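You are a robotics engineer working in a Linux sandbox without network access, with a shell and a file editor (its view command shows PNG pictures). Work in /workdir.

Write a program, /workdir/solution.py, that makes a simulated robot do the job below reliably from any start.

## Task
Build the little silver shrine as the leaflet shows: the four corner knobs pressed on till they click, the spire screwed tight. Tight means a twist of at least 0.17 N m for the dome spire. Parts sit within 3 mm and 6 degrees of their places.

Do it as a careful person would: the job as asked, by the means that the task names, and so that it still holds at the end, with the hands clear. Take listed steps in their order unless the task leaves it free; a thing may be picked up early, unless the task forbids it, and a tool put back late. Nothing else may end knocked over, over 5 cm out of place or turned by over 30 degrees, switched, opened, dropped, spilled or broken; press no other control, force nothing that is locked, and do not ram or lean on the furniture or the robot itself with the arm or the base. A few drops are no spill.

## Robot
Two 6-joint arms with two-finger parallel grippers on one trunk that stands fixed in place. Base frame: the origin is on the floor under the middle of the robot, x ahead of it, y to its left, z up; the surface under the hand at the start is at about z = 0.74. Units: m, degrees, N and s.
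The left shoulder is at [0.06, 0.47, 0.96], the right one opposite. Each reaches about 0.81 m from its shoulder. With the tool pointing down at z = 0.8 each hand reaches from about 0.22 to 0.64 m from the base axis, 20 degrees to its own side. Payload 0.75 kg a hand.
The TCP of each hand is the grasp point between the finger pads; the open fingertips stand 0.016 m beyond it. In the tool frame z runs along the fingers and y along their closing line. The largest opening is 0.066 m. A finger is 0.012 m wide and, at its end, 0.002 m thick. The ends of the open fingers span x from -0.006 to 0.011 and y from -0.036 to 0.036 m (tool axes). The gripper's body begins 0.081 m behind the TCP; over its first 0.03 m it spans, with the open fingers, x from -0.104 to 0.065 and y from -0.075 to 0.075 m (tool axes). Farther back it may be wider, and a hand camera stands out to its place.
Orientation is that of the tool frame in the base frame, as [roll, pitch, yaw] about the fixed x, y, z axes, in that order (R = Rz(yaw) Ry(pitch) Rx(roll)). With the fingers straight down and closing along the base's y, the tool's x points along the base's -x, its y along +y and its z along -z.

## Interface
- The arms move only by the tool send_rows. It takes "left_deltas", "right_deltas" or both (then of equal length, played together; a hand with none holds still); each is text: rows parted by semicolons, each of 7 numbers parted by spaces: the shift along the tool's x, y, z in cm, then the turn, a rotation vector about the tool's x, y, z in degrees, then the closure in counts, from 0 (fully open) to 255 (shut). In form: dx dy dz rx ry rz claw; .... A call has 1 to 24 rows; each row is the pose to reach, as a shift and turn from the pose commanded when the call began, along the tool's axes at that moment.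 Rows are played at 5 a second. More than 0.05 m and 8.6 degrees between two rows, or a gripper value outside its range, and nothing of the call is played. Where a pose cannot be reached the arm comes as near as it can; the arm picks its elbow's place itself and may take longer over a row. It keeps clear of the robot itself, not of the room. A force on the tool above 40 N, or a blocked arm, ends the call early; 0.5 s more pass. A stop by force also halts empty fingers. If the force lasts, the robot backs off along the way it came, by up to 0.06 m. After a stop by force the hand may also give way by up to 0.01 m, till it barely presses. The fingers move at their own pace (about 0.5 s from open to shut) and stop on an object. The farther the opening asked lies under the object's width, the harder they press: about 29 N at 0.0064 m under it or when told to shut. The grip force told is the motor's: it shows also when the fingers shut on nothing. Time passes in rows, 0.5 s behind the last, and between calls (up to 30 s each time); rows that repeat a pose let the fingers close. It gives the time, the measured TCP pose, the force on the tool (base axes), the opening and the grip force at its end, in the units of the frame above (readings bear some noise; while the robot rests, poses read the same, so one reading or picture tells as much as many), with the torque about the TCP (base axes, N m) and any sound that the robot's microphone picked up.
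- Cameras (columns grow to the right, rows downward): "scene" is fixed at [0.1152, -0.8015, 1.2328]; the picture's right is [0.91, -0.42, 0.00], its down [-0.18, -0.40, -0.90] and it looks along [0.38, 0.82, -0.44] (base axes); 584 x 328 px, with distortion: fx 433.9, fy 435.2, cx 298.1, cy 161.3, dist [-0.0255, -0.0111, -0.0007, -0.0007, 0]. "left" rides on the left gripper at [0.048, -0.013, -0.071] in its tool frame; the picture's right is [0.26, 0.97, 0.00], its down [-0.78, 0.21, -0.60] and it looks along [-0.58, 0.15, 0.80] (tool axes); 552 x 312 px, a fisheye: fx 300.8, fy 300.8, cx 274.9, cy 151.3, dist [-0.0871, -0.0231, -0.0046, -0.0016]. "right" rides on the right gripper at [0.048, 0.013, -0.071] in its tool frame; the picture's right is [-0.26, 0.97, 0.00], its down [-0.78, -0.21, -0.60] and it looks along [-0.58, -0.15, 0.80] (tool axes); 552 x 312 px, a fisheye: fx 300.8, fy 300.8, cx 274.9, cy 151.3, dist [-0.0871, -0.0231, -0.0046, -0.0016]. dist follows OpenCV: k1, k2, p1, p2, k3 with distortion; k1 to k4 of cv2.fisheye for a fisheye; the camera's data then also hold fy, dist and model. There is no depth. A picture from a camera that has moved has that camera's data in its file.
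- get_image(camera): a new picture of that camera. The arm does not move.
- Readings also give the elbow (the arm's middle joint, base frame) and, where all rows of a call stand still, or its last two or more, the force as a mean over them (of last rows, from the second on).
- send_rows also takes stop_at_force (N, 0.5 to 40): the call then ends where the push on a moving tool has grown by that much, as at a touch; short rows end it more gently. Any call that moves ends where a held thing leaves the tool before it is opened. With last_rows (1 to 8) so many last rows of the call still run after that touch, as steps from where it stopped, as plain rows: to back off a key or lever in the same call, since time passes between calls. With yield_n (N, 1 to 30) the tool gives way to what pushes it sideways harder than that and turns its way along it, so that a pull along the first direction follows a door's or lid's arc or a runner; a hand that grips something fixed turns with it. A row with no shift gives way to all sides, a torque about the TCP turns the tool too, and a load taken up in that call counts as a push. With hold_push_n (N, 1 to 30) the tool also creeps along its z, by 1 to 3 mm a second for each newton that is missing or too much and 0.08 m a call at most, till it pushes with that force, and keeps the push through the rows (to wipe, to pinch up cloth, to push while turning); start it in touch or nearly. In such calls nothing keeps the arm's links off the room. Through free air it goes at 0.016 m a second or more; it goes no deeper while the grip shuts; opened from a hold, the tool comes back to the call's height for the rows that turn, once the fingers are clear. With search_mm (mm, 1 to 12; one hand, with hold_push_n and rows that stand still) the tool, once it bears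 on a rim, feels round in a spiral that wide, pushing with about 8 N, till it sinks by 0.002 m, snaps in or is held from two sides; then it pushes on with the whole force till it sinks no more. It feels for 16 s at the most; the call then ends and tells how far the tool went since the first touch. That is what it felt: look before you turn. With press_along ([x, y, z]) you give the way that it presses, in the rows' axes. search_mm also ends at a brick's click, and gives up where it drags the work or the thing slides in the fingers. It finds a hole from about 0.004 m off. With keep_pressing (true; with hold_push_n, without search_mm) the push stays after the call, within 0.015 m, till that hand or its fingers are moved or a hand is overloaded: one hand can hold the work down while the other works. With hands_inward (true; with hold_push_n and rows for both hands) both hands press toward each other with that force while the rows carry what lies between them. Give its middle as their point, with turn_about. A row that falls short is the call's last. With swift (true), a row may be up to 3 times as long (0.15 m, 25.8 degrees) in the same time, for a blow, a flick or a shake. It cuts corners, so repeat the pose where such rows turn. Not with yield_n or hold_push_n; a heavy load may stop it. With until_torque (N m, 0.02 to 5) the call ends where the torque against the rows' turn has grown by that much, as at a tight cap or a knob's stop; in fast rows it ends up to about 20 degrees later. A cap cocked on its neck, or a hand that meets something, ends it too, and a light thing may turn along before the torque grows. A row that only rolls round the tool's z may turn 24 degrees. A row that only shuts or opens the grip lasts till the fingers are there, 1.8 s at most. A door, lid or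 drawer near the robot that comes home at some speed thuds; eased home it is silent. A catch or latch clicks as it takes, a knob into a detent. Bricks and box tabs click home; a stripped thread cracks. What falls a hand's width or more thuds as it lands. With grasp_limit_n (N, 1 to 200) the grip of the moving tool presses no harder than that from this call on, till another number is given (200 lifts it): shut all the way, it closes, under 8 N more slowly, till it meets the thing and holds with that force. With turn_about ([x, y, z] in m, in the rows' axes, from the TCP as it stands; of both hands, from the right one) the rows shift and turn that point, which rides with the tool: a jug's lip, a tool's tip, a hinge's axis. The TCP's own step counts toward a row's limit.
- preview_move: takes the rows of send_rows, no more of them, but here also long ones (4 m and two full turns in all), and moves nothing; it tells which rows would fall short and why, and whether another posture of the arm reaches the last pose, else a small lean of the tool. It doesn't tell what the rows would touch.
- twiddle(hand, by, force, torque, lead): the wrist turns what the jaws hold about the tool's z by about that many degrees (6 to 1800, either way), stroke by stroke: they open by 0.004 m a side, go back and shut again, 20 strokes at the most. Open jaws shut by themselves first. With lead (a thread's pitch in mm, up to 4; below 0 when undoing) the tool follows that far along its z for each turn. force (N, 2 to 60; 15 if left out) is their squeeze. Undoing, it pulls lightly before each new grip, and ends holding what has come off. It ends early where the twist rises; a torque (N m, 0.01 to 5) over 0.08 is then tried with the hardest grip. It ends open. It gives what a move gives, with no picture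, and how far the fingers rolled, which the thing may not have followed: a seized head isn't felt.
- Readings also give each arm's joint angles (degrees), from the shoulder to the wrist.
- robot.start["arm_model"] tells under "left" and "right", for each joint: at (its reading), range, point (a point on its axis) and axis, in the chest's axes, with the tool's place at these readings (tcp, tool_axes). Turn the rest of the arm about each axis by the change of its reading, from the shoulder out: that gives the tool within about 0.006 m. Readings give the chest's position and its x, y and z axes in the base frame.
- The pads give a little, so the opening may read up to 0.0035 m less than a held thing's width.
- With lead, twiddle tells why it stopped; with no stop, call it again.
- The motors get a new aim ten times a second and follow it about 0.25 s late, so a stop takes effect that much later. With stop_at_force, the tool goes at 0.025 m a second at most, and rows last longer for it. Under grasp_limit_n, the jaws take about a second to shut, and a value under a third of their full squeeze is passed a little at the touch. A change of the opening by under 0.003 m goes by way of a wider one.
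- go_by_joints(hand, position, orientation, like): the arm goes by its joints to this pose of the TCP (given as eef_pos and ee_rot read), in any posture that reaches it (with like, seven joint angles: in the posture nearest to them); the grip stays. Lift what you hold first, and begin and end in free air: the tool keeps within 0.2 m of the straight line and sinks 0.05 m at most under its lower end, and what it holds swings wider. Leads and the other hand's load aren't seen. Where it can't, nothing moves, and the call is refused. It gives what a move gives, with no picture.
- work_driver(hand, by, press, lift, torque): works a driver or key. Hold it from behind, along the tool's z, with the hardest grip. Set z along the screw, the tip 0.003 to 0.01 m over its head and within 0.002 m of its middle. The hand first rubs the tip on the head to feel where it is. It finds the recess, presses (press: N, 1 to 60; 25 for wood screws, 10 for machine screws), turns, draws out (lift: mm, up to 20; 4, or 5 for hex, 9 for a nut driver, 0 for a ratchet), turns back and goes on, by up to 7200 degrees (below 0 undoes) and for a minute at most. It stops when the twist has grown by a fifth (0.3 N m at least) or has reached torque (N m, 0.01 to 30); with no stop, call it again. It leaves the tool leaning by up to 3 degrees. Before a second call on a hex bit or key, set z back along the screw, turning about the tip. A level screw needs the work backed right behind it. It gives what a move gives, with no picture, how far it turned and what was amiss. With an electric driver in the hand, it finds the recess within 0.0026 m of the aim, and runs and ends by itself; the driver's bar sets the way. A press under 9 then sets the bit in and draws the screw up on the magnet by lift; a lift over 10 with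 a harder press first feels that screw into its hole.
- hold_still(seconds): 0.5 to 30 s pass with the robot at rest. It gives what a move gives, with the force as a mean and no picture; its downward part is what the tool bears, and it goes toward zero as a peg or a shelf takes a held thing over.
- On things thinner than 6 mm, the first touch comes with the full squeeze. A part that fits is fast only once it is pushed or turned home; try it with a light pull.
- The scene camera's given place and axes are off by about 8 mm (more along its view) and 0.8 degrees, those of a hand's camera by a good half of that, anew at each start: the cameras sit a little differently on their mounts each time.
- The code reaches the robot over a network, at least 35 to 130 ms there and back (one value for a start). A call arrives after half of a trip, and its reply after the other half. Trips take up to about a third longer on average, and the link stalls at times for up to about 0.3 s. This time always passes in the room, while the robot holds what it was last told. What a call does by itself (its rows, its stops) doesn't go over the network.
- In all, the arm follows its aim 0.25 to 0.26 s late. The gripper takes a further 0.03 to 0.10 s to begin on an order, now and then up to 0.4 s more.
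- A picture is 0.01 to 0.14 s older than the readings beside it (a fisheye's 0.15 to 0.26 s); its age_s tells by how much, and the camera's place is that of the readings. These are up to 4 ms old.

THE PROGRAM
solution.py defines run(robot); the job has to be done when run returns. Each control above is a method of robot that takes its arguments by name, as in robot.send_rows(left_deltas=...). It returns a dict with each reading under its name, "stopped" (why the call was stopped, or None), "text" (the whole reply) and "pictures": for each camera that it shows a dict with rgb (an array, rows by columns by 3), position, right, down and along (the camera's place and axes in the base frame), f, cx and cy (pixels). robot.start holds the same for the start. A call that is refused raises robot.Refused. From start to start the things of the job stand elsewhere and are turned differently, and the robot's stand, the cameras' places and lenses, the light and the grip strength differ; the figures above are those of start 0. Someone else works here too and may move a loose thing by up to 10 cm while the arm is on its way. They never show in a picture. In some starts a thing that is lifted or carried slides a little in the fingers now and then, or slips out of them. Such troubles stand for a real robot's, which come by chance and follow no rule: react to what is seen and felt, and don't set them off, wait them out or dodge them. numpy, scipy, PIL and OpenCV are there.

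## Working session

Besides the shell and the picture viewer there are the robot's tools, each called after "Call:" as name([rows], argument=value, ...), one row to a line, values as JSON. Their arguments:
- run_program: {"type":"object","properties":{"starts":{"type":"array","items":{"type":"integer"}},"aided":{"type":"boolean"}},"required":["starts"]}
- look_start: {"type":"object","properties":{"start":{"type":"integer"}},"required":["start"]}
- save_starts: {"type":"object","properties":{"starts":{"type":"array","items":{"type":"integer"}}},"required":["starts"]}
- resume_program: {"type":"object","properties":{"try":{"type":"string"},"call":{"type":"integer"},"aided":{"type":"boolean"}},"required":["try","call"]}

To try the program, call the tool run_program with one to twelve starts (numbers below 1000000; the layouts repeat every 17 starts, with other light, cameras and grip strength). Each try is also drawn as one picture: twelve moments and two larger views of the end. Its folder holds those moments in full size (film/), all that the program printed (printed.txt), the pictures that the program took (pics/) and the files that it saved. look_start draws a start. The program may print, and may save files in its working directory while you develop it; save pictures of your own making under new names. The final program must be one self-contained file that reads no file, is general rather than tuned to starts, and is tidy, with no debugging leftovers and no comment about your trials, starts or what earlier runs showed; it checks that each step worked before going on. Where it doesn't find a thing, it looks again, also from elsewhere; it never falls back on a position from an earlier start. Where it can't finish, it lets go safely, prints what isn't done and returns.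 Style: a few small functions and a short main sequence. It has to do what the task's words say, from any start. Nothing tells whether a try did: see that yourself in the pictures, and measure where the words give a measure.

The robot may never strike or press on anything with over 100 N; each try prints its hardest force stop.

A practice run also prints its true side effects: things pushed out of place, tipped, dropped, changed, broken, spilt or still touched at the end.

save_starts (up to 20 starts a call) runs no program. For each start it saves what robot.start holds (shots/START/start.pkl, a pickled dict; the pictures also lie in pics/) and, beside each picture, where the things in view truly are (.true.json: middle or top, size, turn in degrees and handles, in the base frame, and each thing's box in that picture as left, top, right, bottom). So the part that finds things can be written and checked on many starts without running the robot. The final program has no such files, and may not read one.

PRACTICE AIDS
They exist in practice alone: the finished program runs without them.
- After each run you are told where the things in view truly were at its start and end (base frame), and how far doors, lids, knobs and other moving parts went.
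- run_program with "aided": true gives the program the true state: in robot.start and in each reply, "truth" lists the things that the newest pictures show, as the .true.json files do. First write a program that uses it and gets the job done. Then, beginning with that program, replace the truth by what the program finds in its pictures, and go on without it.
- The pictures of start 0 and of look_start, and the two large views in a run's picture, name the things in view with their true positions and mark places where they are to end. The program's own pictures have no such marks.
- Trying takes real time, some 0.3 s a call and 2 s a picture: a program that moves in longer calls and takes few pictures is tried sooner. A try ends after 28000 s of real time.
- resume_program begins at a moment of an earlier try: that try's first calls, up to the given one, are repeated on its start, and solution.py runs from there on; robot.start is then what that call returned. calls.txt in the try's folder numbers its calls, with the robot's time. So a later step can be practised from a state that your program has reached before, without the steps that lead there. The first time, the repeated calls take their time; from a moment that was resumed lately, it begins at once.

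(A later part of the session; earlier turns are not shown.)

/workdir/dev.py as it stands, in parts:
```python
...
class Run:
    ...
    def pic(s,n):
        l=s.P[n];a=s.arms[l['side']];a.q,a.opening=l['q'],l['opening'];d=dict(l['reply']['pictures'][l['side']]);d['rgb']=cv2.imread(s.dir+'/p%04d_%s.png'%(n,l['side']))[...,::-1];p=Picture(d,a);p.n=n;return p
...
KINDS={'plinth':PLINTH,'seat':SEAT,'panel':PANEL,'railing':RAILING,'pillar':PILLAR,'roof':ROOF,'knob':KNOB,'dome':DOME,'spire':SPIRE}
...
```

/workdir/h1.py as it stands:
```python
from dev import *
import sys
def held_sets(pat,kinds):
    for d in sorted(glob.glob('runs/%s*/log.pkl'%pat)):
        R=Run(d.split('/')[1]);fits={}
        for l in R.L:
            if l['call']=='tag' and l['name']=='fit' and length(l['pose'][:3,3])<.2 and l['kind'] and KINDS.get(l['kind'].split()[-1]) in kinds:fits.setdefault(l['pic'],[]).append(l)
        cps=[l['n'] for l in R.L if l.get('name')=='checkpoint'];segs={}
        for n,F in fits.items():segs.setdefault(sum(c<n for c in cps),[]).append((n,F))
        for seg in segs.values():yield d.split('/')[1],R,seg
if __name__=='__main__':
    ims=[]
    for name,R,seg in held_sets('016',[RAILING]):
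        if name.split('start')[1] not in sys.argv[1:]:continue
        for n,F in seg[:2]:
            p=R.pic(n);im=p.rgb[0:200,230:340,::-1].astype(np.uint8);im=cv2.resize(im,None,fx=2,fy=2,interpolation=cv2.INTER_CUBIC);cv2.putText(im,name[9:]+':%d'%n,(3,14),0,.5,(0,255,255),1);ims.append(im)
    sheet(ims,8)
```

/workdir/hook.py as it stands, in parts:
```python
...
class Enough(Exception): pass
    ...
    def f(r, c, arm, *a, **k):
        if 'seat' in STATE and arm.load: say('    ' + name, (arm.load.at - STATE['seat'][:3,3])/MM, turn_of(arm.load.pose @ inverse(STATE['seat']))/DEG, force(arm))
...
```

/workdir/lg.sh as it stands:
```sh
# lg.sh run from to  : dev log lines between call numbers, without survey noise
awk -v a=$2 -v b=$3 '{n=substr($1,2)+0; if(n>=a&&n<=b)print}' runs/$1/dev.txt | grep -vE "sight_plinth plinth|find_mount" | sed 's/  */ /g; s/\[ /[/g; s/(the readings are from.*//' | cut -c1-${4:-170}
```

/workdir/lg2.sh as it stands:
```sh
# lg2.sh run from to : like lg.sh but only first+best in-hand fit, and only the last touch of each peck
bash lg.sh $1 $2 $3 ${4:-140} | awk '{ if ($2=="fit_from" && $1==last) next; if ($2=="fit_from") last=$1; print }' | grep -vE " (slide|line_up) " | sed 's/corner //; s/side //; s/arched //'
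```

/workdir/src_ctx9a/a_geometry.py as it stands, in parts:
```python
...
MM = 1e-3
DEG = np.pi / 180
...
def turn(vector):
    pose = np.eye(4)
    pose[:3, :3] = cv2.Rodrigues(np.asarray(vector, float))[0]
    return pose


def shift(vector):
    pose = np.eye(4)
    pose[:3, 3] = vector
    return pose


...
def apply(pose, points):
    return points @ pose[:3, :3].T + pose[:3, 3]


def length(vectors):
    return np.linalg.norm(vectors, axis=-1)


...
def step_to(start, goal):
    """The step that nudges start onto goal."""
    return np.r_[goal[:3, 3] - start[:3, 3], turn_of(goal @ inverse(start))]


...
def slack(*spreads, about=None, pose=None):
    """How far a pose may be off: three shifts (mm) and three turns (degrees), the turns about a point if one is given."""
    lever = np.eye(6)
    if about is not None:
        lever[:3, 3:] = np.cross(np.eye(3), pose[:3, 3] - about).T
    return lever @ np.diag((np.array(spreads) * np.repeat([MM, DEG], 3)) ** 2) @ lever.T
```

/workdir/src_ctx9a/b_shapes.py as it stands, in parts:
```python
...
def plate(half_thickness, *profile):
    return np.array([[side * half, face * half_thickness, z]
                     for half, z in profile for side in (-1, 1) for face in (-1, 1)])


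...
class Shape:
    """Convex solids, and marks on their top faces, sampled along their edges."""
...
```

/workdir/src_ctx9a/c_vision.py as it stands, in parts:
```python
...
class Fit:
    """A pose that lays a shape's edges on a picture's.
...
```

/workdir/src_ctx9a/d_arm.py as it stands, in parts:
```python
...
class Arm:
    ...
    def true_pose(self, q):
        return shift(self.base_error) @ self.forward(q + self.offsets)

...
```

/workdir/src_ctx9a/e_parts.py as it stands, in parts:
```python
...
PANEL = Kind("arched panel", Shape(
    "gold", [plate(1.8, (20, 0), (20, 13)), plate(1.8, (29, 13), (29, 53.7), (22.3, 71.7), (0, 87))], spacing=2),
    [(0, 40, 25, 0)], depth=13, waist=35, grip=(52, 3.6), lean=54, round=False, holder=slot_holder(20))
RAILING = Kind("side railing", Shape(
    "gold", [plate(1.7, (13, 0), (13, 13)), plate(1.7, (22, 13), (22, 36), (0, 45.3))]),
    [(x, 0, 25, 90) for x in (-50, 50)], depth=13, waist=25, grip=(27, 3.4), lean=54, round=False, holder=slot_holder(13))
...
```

```bash
cd /workdir; cat > h2.py <<'E'
# cache held plate pictures
from h1 import *
out=[]
for pat in ('011','014','015','016'):
  for name,R,seg in held_sets(pat,[RAILING,PANEL]):
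    k=KINDS[seg[0][1][0]['kind'].split()[-1]];S=[]
    for n,F in seg[:7]:
        l=R.P[n];a=R.arms[l['side']];T=a.true_pose(l['q']);ts=[t for t in l['reply'].get('truth',[]) if KINDS.get(t['name'].split()[-1]) is k]
        if not ts:continue
        t=min(ts,key=lambda t:length(np.array(t['centre'])-T[:3,3]));S.append((n,F[0]['guess'],t['centre'][2],t['tilt'],T))
    if S:out.append((name,k.name,S))
pickle.dump(out,open('v/plates.pkl','wb'));print(len(out),sum(len(s[2]) for s in out))
E
python3 h2.py; cat > h3.py <<'E'
from dev import *
import sys,lib
D=pickle.load(open('v/plates.pkl','rb'));RR={}
SH={RAILING:Shape("gold",[plate(1.7,(13,0),(13,13)),plate(1.7,(22,13),(22,36),(0,45.3))],creases=True),PANEL:Shape("gold",[plate(1.8,(20,0),(20,13)),plate(1.8,(29,13),(29,53.7),(22.3,71.7),(0,87))],spacing=2,creases=True)}
_T=lib.Trace
class T2(_T):
    def __init__(s,*a,**k):_T.__init__(s,*a,**k);s.outline[:]=False
if __name__=='__main__':
  lib.Trace=T2
  for name,kn,S in D:
    if name not in RR:RR={name:Run(name)}
    R=RR[name];k=KINDS[kn.split()[-1]];hold=S[0][1];pads=apply(hold,np.array([0,0,k.grip_height]));out=[];mid=(k.low+k.high)/2
    for i,(n,g,tz,tilt,T) in enumerate(S):
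        p=R.pic(n);down=-T[2,:3]*[1,0,1]
        def ff(g,*sp,**o):return Fit(p,SH[k],g,slack(*sp,about=pads,pose=g),camera=p.arm.mount,**o)
        side=(0.7,.7,1) if i==0 else (.1,.1,.1)
        f0=ff(hold,1.5 if i==0 else .3,side[0],1.5 if i==0 else .3,side[1],2 if i==0 else .5,side[2])
        fs=[ff(shift(pads+sl*MM*down)@turn(sw*DEG*Y)@shift(-pads)@hold,2,side[0],2,side[1],4,side[2]) for sl,sw in((4,0),(8,0),(12,0),(0,-10),(0,10))]
        f1=max(fs,key=lambda f:f.score);e=step_to(hold,f1.pose)
        if i==0:hold=f0.pose;z0=tz-apply(T@hold,mid)[2]
        tr=(tz-apply(T@hold,mid)[2]-z0)/MM
        out.append('%d:%.0f/%.0f'%(n,f0.score*100,f1.score*100)+('(%.0f,%.0f)'%((apply(T@f1.pose,mid)[2]-apply(T@hold,mid)[2])/MM,e[4]/DEG) if f1.score>f0.score else '')+(' T(%.0f,%d)'%(tr,tilt) if abs(tr)>3.5 or tilt>3 else ''))
    print(name[1:3]+name[9:],kn[-7:-4],' '.join(out),flush=True)
E
time python3 h3.py
```

```text
52 162
110 d p 141:63/63(-8,0) 143:55/54 145:51/57(-1,-9)
110 rai 457:62/50 T(0,12)
110 rai 558:66/66(-2,-1) 560:59/57 562:53/58(-10,-1)
111 d p 131:47/41 133:52/56(2,7) T(-4,1) 135:39/50(1,5) T(-5,1)
111 rai 204:65/67(-3,0) 207:25/64(-6,-1) T(-6,3) 209:23/63(-5,-1) T(-6,3)
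111 rai 229:64/64(-2,-1) 231:51/59(1,8) 233:54/54
1110 d p 90:68/69(-3,0) 92:61/58 94:61/64(-1,-1)
1110 rai 117:69/65 119:65/65(0,-9) 121:65/73(-2,-1)
1110 rai 146:62/61 148:55/53 150:63/69(0,8)
1113 d p 132:62/65(-3,2) 134:70/71(-1,-1) 136:55/55(-2,-1)
1113 rai 156:66/69(-0,-6) 158:69/71(-1,-1) 160:62/69(1,-11)
1113 rai 182:63/62 184:67/67(-1,1) 186:63/64(-1,1)
112 d p 91:56/59(-3,1) 93:42/47(-11,-1) 95:52/59(0,-9)
112 rai 118:64/61 T(0,6) 122:36/60(-4,0) T(-1,5) 124:43/62(-1,-8) T(-1,4)
112 rai 151:63/55 153:82/77 155:80/70
116 d p 209:48/53(-4,1) 211:41/47(-7,-0) 213:68/68
116 rai 277:22/28(-12,0) T(0,11)
118 d p 86:66/70(-3,0) 88:70/69 90:60/60
118 rai 113:77/80(-6,2) 117:70/72(-2,-0) 119:66/72(-0,-6)
118 rai 143:71/68 145:64/66(-2,1) 147:63/67(-2,1)
119 d p 103:46/46(-0,10) 105:51/51(1,-9) 107:54/62(1,-10)
119 rai 131:59/54 134:40/45(-3,-1) 136:38/42(-0,-8)
119 rai 161:57/56 163:36/44(-8,-0) 165:45/44
1612 d p 94:78/74 96:56/63(-14,-0) 98:43/50(-0,-10)
1612 rai 132:78/75 136:70/74(0,7) 138:63/69(0,7)
1612 rai 164:67/63 166:39/59(-5,-0) T(-3,4) 168:24/47(-5,1) T(-3,4)
1614 d p 94:61/68(-2,8) 96:53/52 98:44/54(-1,-5)
1614 rai 125:62/61 T(0,12) 128:56/61(-4,2) 130:48/56(-5,0)
1614 rai 158:61/57 160:42/45(-3,1) 162:49/51(2,8)
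1615 d p 110:84/82 112:65/66(-0,0) 114:61/56
1615 rai 139:64/60 142:60/64(1,-8) 144:62/64(-1,-2)
1615 rai 193:66/62 195:60/61(-10,1) 197:28/59(-6,-1) T(-7,10) 234:28/54(-2,-13) T(-5,2) 236:19/47(-2,-13) T(-5,1)
1616 d p 106:73/73(-3,-1) 109:40/40(-2,-1) 111:41/44(-2,-0)
1616 rai 134:50/62(-0,8) 137:44/52(-0,-10) 139:39/57(-1,-10) T(0,4)
1616 rai 165:58/56 167:48/48 169:47/49(-2,-1) 213:42/52(-0,6) T(0,18) 215:29/47(-8,-1)
162 d p 102:68/65 104:52/55(-1,-3) 106:45/49(1,-10)
162 rai 131:69/69 T(0,4) 135:69/67 137:69/75(-1,1)
162 rai 165:61/65(-12,1) 167:54/64(-5,2) T(-6,2) 169:56/65(-1,8) T(-6,2)
163 d p 95:71/79(-6,2) 97:53/50 99:56/57(-2,-2)
163 rai 127:74/81(-2,1) T(0,4) 131:77/78(-1,-1) 133:83/82
163 rai 158:69/66 160:61/61(-4,1) T(-4,0) 162:71/69 T(-4,0)
164 d p 95:59/68(0,11) 97:46/49(0,-11) 99:57/56 109:25/24 T(1,5) 111:24/31(-0,-10) T(1,5) 123:28/30(0,-10) T(2,5) 125:28/31(0,-10) T(1,5)
164 d p 214:56/64(-0,10) 216:66/68(-0,10) 218:60/59 229:61/59 231:59/62(0,9)
165 d p 93:57/56 95:46/50(-2,-3) 97:27/47(-5,-1)
165 rai 123:54/74(-10,1) 126:52/57(-2,-2) 128:61/59 T(-1,4)
165 rai 152:76/70 154:68/64 156:69/58
166 d p 112:57/61(-6,-1) 114:56/54 116:52/50
166 rai 189:63/58 T(0,15) 193:64/69(-1,8) T(-0,12) 195:61/69(-1,0) T(-1,12)
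166 rai 246:56/65(-3,-1) 249:62/63(-1,-0) 251:61/62(-1,-0)
167 d p 93:78/69 95:49/49(-2,-1) 97:60/59
167 rai 120:58/65(-3,0) T(0,6) 123:49/58(-3,-3) T(-4,2) 125:48/57(-4,0) T(-4,2)
167 rai 151:50/49 153:50/52(-9,0) 155:43/58(-10,0)
real	0m35.853s
user	0m35.302s
sys	0m0.524s
```

```bash
cd /workdir; bash lg2.sh 016_start2 341 505
```

```text
[341] see_base roof 0.80 0.62 [-1. -0.36 -0.08 -0.14 -0.07 -0.65]
[341] see_built roof 0.80 0.62 [0.01 0. -0.01 -0.01 -0.01 0.01]
[341] seated [0.444, -0.15, 0.912] TRUE [0.444, -0.15, 0.911] y-91.0 t0 TRUE [0.436, -0.15, 0.771] y-90.0 t0
[341] == knob right onto roof from [498. -273. 752.] to [482. -104. 882.] cost 8.2 skew 0 lean 16/16 t=593 cpu 4
[343] fit_from knob 1.00 1.00 [-2.4 -1.19 -0.33 -0.31 -0.1 0.03]
[343] loose [0.495, -0.274, 0.765] TRUE [0.496, -0.271, 0.765] y-27.0 t0
[350] shut 14.6 [-0.8 -0.27 0.27 -0.21 1. 0.37] [3.3 1.7 -0.1]
[352] lifted [0.25 -0.19 26.15 -0.24 0.9 0.56]
[353] fit_from knob 0.90 0.52 [-0.96 0.06 -0.42 -0.13 -0.56 -0.08]
[353] held at [1.54 0.03 9.71] open 14.6
[356] fit_from knob 0.27 0.55 [-1.59 -0.55 -1. 0.07 -0.46 0.06]
[356] held at [1.54 0.03 9.71] open 14.6
[356] see_base roof 0.64 0.35 [3.02 -0.8 1.01 0.19 -0.12 -1.44]
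[358] fit_from knob 0.44 0.55 [-1.25 -1.2 -1.15 0.14 -0.54 0.12]
[358] held at [0.38 -1.14 8.59] open 14.6
[358] see_base roof 0.34 0.27 [1.09 -0.3 0.59 0.01 0. -0.59]
[358] start [-2.18 0.13 19.69] [-0.3 0.41 0.32] [4.5 2.7 0.3]
[363] dip [-0.29 0.11 7.95] [-1.28 2.09 0.01] [-4.8 -3.4 1.5]
[364] feel_down [1.06 1.12 7.64] [-0.95 1.67 -0.14] [4.7 2.8 6.9]
[366] dip [0.57 -0.26 7.85] [-0.67 0.96 0.12] [-7. -6.4 1.7]
[367] feel_down [0.95 0.33 7.65] [-0.4 1.03 0.08] [-8.9 -5.6 3.7]
[372] dip [-2.59 -0.5 7.88] [-0.57 1.13 0.28] [-1.3 -1.3 1.9]
[373] feel_down [-1.61 1.01 7.87] [-0.23 0.92 0.18] [3.1 2.4 7.9]
[378] dip [0.87 2.02 7.64] [-0.65 1.39 -0.37] [-8.6 -7.9 1.8]
[379] feel_down [0.57 3.07 7.74] [-0.52 1.42 -0.34] [-2.1 -1.2 6. ]
[386] dip [-1.24 -2.54 7.79] [-0.64 1.61 -0.2 ] [-2.3 -1.5 2.4]
[387] feel_down [-1.01 -1.53 7.59] [-0.33 1.54 -0.27] [-1.6 -0.4 6.2]
[390] dip [-1.21 1.6 7.66] [-0.24 0.7 -0.18] [-1.7 -1.1 5.1]
[391] feel_down [-0.43 2.81 7.76] [0.1 0.5 -0.28] [0.3 0.6 6.4]
[397] dip [0.29 -0.98 7.57] [-0.44 1.16 0.11] [-6.6 -5.8 2.4]
[398] feel_down [0.61 -0.1 7.57] [-0.22 1.14 0.04] [-5.6 -3.9 7.5]
[398] sink False
[400] fit_from knob 0.27 0.56 [-0.2 0.08 -0.06 -0.01 -0.06 -0.01]
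[400] held at [0.38 -1.14 8.59] open 14.6
[400] see_base roof 0.55 0.35 [0.42 0.17 0.11 0.4 -0.03 -0.26]
[402] fit_from knob 0.40 0.57 [-0.03 -0.19 -0.22 0.04 -0. 0.04]
[402] held at [0.35 -1.33 8.36] open 14.6
[402] see_base roof 0.43 0.25 [0.46 -0.12 0.16 0.09 0.04 -0.54]
[402] start [-0.9 1.44 20.97] [-0.06 0.01 0.71] [2.4 1.4 -1.3]
[408] dip [0.26 0.39 7.54] [-0.63 0.8 0.63] [2.1 1.4 3.2]
[410] feel_down [0.79 0.61 0.73] [-0.51 0.62 0.51] [2.4 2.4 2.9]
[411] lean [0.01 0.71 -1.26] [-0.49 0.83 0.47] [3. 2.5 8.2]
[411] sink True
[412] lean [-0.38 0.86 -2.25] [-0.34 1.08 0.36] [5.2 4.5 13.1]
[413] lean [-0.9 1.28 -2.15] [-0.3 1.16 0.39] [3.1 2.4 18.5]
[414] lean [-3.7 -0.39 -2.42] [-0.83 1.81 0.17] [-2.6 -2.3 20.9]
[416] fit_from knob 0.28 0.57 [0.08 0. 0.03 -0. 0.02 0. ]
[416] held at [0.35 -1.33 8.36] open 14.5
[416] see_base roof 0.45 0.35 [0.27 -0.63 0.44 0.27 0.03 0.43]
[418] fit_from knob 0.34 0.57 [0.06 -0. -0.03 0.02 -0. 0.01]
[418] held at [0.41 -1.32 8.33] open 14.5
[418] see_base roof 0.35 0.26 [0.11 -0.13 0.27 -0.07 0.08 -0.23]
[418] start [-1.67 -1.15 18.22] [-0.14 0.04 0.37] [-6.1 -5.1 -3.5]
[423] dip [-0.71 0.13 7.39] [-0.61 1.21 0.41] [1.5 1.3 2.7]
[425] feel_down [-0.88 0.8 1.28] [-0.64 1.35 0.24] [2.7 1.5 4. ]
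[426] lean [-3.05 -0.87 -2.59] [-1.13 2.09 0.25] [-7.3 -5. 3.1]
[426] sink True
[427] lean [-3.52 -0.96 -2.78] [-1.11 2.3 0.21] [1.2 0.5 12.3]
[428] lean [-4.5 -1.28 -2.97] [-1.18 2.57 0.17] [-2.5 -0.9 16.1]
[429] lean [-4.74 -1.94 -3.27] [-1.36 2.68 0.16] [7.1 5.9 23.5]
[430] !! in set_in Trouble('the knob would not go in')
[430] LET GO
[433] fit_from knob 0.95 0.50 [1.77 1.09 0.26 -0. 2.38 -0.11]
[433] held at [1.77 -0.24 8.48] open 14.1
[480] edges_shown dome 0.42 1.00 [0.22 -0.99 0.06 1.45 -0.09 0.35]
[480] edges_shown dome 0.55 1.00 [-0.97 1.07 -0.16 -0.01 0.04 -0.1 ]
[480] edges_shown dome 0.58 1.00 [-1.51 0.36 -0.08 0.3 0.23 -0.31]
[480] edges_shown dome 0.77 0.30 [-0.1 2.49 -0.12 -0.2 -0.14 -0.1 ]
[480] edges_shown dome 0.78 1.00 [1.62 -2.47 -0.21 1.16 -0.12 0.01]
[480] edges_shown dome 0.74 0.65 [-0.36 -0.87 -0.09 0.38 0.07 -0.18]
[480] edges_shown dome 0.18 1.00 [2.89 2.86 0.19 -0.3 0.4 -0.03]
[480] edges_shown dome 0.16 1.00 [1.2 2.99 0.07 -0.39 0.14 -0.2 ]
[480] edges_shown dome 0.09 1.00 [1.09 1.28 -0.02 -0.09 0.13 0.01]
[480] edges_shown dome 0.19 0.82 [-0.11 1.26 -0.02 -0.15 0.01 -0.01]
[480] edges_shown dome 0.07 1.00 [-0.24 0.31 -0.04 -0.03 -0.04 -0.01]
[480] edges_shown dome 0.27 0.40 [0.92 -0.01 0.13 -0. 0.21 -0.01]
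[480] edges_shown dome 0.14 1.00 [2.07 -0.82 0.22 0.18 0.27 -0.09]
[480] edges_shown dome 0.16 1.00 [1.78 -2.29 0.11 0.2 0.26 -0. ]
[480] edges_shown dome 0.08 1.00 [0.83 0.04 0.08 0.03 0.11 -0.03]
[480] edges_shown dome 0.12 1.00 [2.24 -1.95 0.16 0.26 0.41 0.03]
[480] edges_shown dome 0.13 1.00 [0.58 0.03 0.08 0.01 0.12 -0.02]
[480] edges_shown dome 0.07 1.00 [0.84 -1.47 0.14 0.27 0.15 0.01]
[480] edges_shown spire 0.21 1.00 [1.14 1.17 -0.01 -0.1 0.03 0.05]
[480] edges_shown spire 0.17 1.00 [-2.04 3.93 -0.29 -0.96 -0.67 0.06]
[480] edges_shown spire 0.20 1.00 [-0.45 0.52 -0.02 -0.07 0.02 -0.05]
[480] edges_shown spire 0.76 0.27 [-0.28 0.15 -0. -0.02 0.02 -0. ]
[480] edges_shown spire 0.14 1.00 [-0.38 -0.11 0.02 0. -0.11 -0.02]
[480] edges_shown spire 0.03 1.00 [-0.12 0.01 -0.01 0.01 -0.01 0.01]
[480] edges_shown spire 0.23 1.00 [1.01 0.62 0.02 -0.01 0.07 -0.03]
[480] edges_shown spire 0.19 1.00 [0.39 0.86 0.03 -0.04 0.03 -0.02]
[480] edges_shown spire 0.11 1.00 [3.03 1.31 0.13 -0.05 0.11 -0.01]
[480] edges_shown spire 0.17 1.00 [1.73 0.06 0.02 -0.04 0.09 0.01]
[480] edges_shown spire 0.16 1.00 [1. 2.51 0.14 -0.11 0.05 0.02]
[480] edges_shown spire 0.22 1.00 [1.56 -0.67 0.06 0.19 0.01 0.01]
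[480] edges_shown spire 0.65 0.87 [-0.61 -1.27 -0.04 0. -0.04 -1.1 ]
[480] edges_shown spire 0.66 1.00 [-0.51 -1.39 -0.08 -0.24 -0.07 -0.18]
[480] edges_shown spire 0.68 0.53 [-0.31 -2.17 -0.07 -0.27 -0.04 0.13]
[480] edges_shown spire 0.52 1.00 [-0.96 -0.36 -0.14 -0.44 -0.02 1.52]
[480] edges_shown spire 0.36 0.80 [0.92 -0.79 0.02 -0.15 -0.02 -0.24]
[480] edges_shown spire 0.94 1.00 [-1.15 -0.15 -0.09 -0.31 -0.03 0.58]
[480] edges_shown knob 0.86 1.00 [0.04 0.2 -0.04 -0.31 0.03 -0. ]
[480] edges_shown knob 0.91 1.00 [0.02 -0.93 -0.09 0.31 0.06 -0.01]
[480] edges_shown knob 0.94 1.00 [0.58 1.48 0.06 -0.02 -0.16 -0.01]
[480] edges_shown knob 0.87 1.00 [1.89 2.32 0.14 0.01 0.07 0.01]
[480] edges_shown knob 0.87 1.00 [1.41 1.19 0.09 0.04 -0.16 -0.03]
[480] edges_shown knob 0.86 1.00 [0.83 -0.55 -0.05 -0.05 -0.06 0. ]
[480] edges_shown knob 0.79 1.00 [-0.51 -0.53 -0.05 0.31 -0.1 -0.04]
[480] edges_shown knob 0.77 1.00 [-0.12 -0.38 -0.05 0.24 0.05 -0. ]
[480] edges_shown knob 0.78 1.00 [1.04 2.01 0.09 -0.05 -0.13 -0. ]
[480] edges_shown knob 0.83 1.00 [0.01 0.01 -0.04 -0.25 -0.06 -0. ]
[480] edges_shown knob 0.81 1.00 [0.61 1.22 0.04 -0.01 -0.17 -0.01]
[480] edges_shown knob 0.81 1.00 [-0.46 0.66 -0.08 -0.28 -0.05 -0.06]
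[480] edges_shown knob 0.96 1.00 [0.79 -0.19 -0. -0.18 -0.18 -0.03]
[480] edges_shown knob 0.83 1.00 [0.39 0.88 -0.07 -0.3 -0.01 0.04]
[480] edges_shown knob 0.78 1.00 [-0.81 -0.56 0.04 -0.08 -0.11 0.01]
[480] edges_shown knob 0.95 0.34 [-0.47 -0.79 0.04 0.11 0.06 0. ]
[480] edges_shown knob 0.13 1.00 [0.25 -0.36 0.07 0.05 0.04 -0. ]
[480] edges_shown knob 0.42 1.00 [-0.22 -0.52 0.1 0.07 -0.05 -0.01]
[480] edges_shown knob 0.83 1.00 [0.64 -0.65 0.04 -0.01 -0.03 -0.02]
[480] edges_shown knob 0.75 1.00 [0.03 1.17 -0.11 -0.2 -0.07 -0.02]
[480] edges_shown knob 0.48 1.00 [0.15 1.75 0.01 -0.23 0.04 -0. ]
[480] edges_shown knob 0.93 0.43 [0.34 0.36 0.02 0.04 0.01 -0.03]
[480] edges_shown knob 0.44 1.00 [0.55 0.42 0.08 -0.1 0.07 0. ]
[480] edges_shown knob 0.95 0.34 [0.98 -0.5 0.06 -0.08 0.1 -0.04]
[480] STOCK t=817 cpu 13 16 board [307. -468. 622. 166.5] easel [-0.05 673.43]
[480] right [-0.36 0.62 -0.36 -0.16 0.81 1.97] [0.32 -0.08 3.56] [0.01 -0.48 -0.55 0.11 -0.53 -0.06]
[480] left [-0.34 0.42 -0.26 1.21 -0.05 1.77] [-0.32 0.09 3.96] [-1.82 -0.68 2.81 -0.18 -0.5 0.04]
[480] plinth [0.441, -0.152, 0.775] tilt 0 yaw -93 built
[480] roof [0.45, -0.152, 0.914] tilt 0 yaw 87 built
[480] pillar [0.484, -0.201, 0.838] tilt 0 yaw 102 built
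[480] pillar [0.415, -0.103, 0.838] tilt 0 yaw -78 built
[480] pillar [0.489, -0.107, 0.838] tilt 0 yaw -138 built
[480] pillar [0.41, -0.197, 0.838] tilt 0 yaw 12 built
[480] panel [0.49, -0.154, 0.824] tilt 0 yaw 87 built
[480] lotus seat [0.446, -0.152, 0.79] tilt 0 yaw -108 built
[480] railing [0.447, -0.202, 0.803] tilt 0 yaw -3 built
[480] railing [0.452, -0.102, 0.804] tilt 0 yaw -3 built
[480] dome [0.328, 0.181, 0.769] tilt 35 yaw 0 
[480] spire [0.439, 0.222, 0.751] tilt 98 yaw -80 
[480] knob [0.334, -0.2, 0.766] tilt 0 yaw 0 
[480] knob [0.376, -0.252, 0.766] tilt 0 yaw 0 
[480] knob [0.328, -0.441, 0.766] tilt 0 yaw 0 
[480] knob [0.639, -0.305, 0.754] tilt 0 yaw 0 
[480] == knob right onto roof from [328. -441. 752.] to [489. -107. 885.] cost 7.3 skew 0 lean 8/8 t=817 cpu 4
[484] fit_from knob 0.88 1.00 [-0.83 -0.92 -0.42 -0.09 -0.04 -0.03]
[484] loose [0.327, -0.442, 0.765] TRUE [0.328, -0.44, 0.765] y-98.0 t0
[492] shut 14.4 [-0.65 0.08 0.55 -0.04 3.21 0.4 ] [2.5 0.7 0.3]
[494] lifted [-2.17 -0.09 25.39 -0.06 3.41 0.49]
[495] fit_from knob 0.95 0.53 [-0.55 -0.21 -0.13 -0.19 -1.11 -0.05]
[495] held at [0.71 -0.24 13.62] open 14.4
[498] fit_from knob 0.05 0.53 [1.15 -0.02 0.76 -0. -0.19 0. ]
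[498] held at [0.71 -0.24 13.62] open 14.4
[498] see_base roof 0.31 0.46 [2.93 -1.37 -1.08 0.23 -0.27 -0.42]
[500] fit_from knob 0.06 0.54 [-2.15 0.12 -0.88 -0.02 -0.6 -0.01]
[500] held at [0.71 -0.24 13.62] open 14.4
[500] see_base roof 0.29 0.38 [0.58 -0.22 -0.43 0.06 0.01 -0.16]
[500] !! in see_base Trouble('the roof is not where it was')
[500] LET GO
[504] fit_from knob 0.91 0.53 [-0.14 -0.07 -0.14 -0.13 -0.64 -0.04]
[504] held at [0.68 -0.34 13.5 ] open 14.3
```

```bash
cd /workdir; ls; wc -l src/*.py
```

```text
body.pkl
build.py
bundle.py
calls.py
cam0.py
d1.py
d2.py
d3.py
d4.py
d5.py
d6.py
d7.py
d8.py
dev.py
dev.txt
dry.py
dry_all.sh
e1.py
e2.py
e3.py
e4.py
e5.py
e6.py
e7.py
e8.py
ed.py
f1.py
finger.pkl
fit0.py
fv.py
h1.py
h2.py
h3.py
hook.py
k1.py
k10.py
k11.py
k2.py
k3.py
k4.py
k5.py
k6.py
k7.py
k8.py
k9.py
kin19.pkl
kin3.pkl
kin38.pkl
kin57.pkl
kin76.pkl
kin95.pkl
l1.py
l2.py
lg.sh
lg2.sh
lib.py
lib0.py
lib1.py
m_all.py
m_finger.py
m_holder.py
m_knob.py
m_pl2.py
m_plinth.py
mkres.py
mont.py
p1.py
p2.py
p3.py
p4.py
p5.py
pics
q1.py
q2.py
q3.py
q4.py
q5.py
q6.py
q7.py
q8.py
r1.py
r2.py
r3.py
r4.py
r5.py
runs
s1.py
sh.py
shots
show.py
solution.py
src
src_ctx4
src_ctx7
src_ctx9a
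st1.py
st2.py
st3.py
start0
t1.py
t10.py
t11.py
t12.py
t2.py
t3.py
t4.py
t5.py
t6.py
t7.py
t8.py
t9.py
tab.py
track.py
v
x_body.py
x_data.py
x_e.py
x_exp1.py
x_res.py
x_truth.py
   96 src/a_geometry.py
   81 src/b_shapes.py
  191 src/c_vision.py
  229 src/d_arm.py
   99 src/e_parts.py
   35 src/f_calibration.py
  101 src/g_bench.py
  235 src/h_planning.py
  148 src/i_recognition.py
  107 src/j_survey.py
  317 src/k_handling.py
   55 src/l_main.py
 1694 total
```

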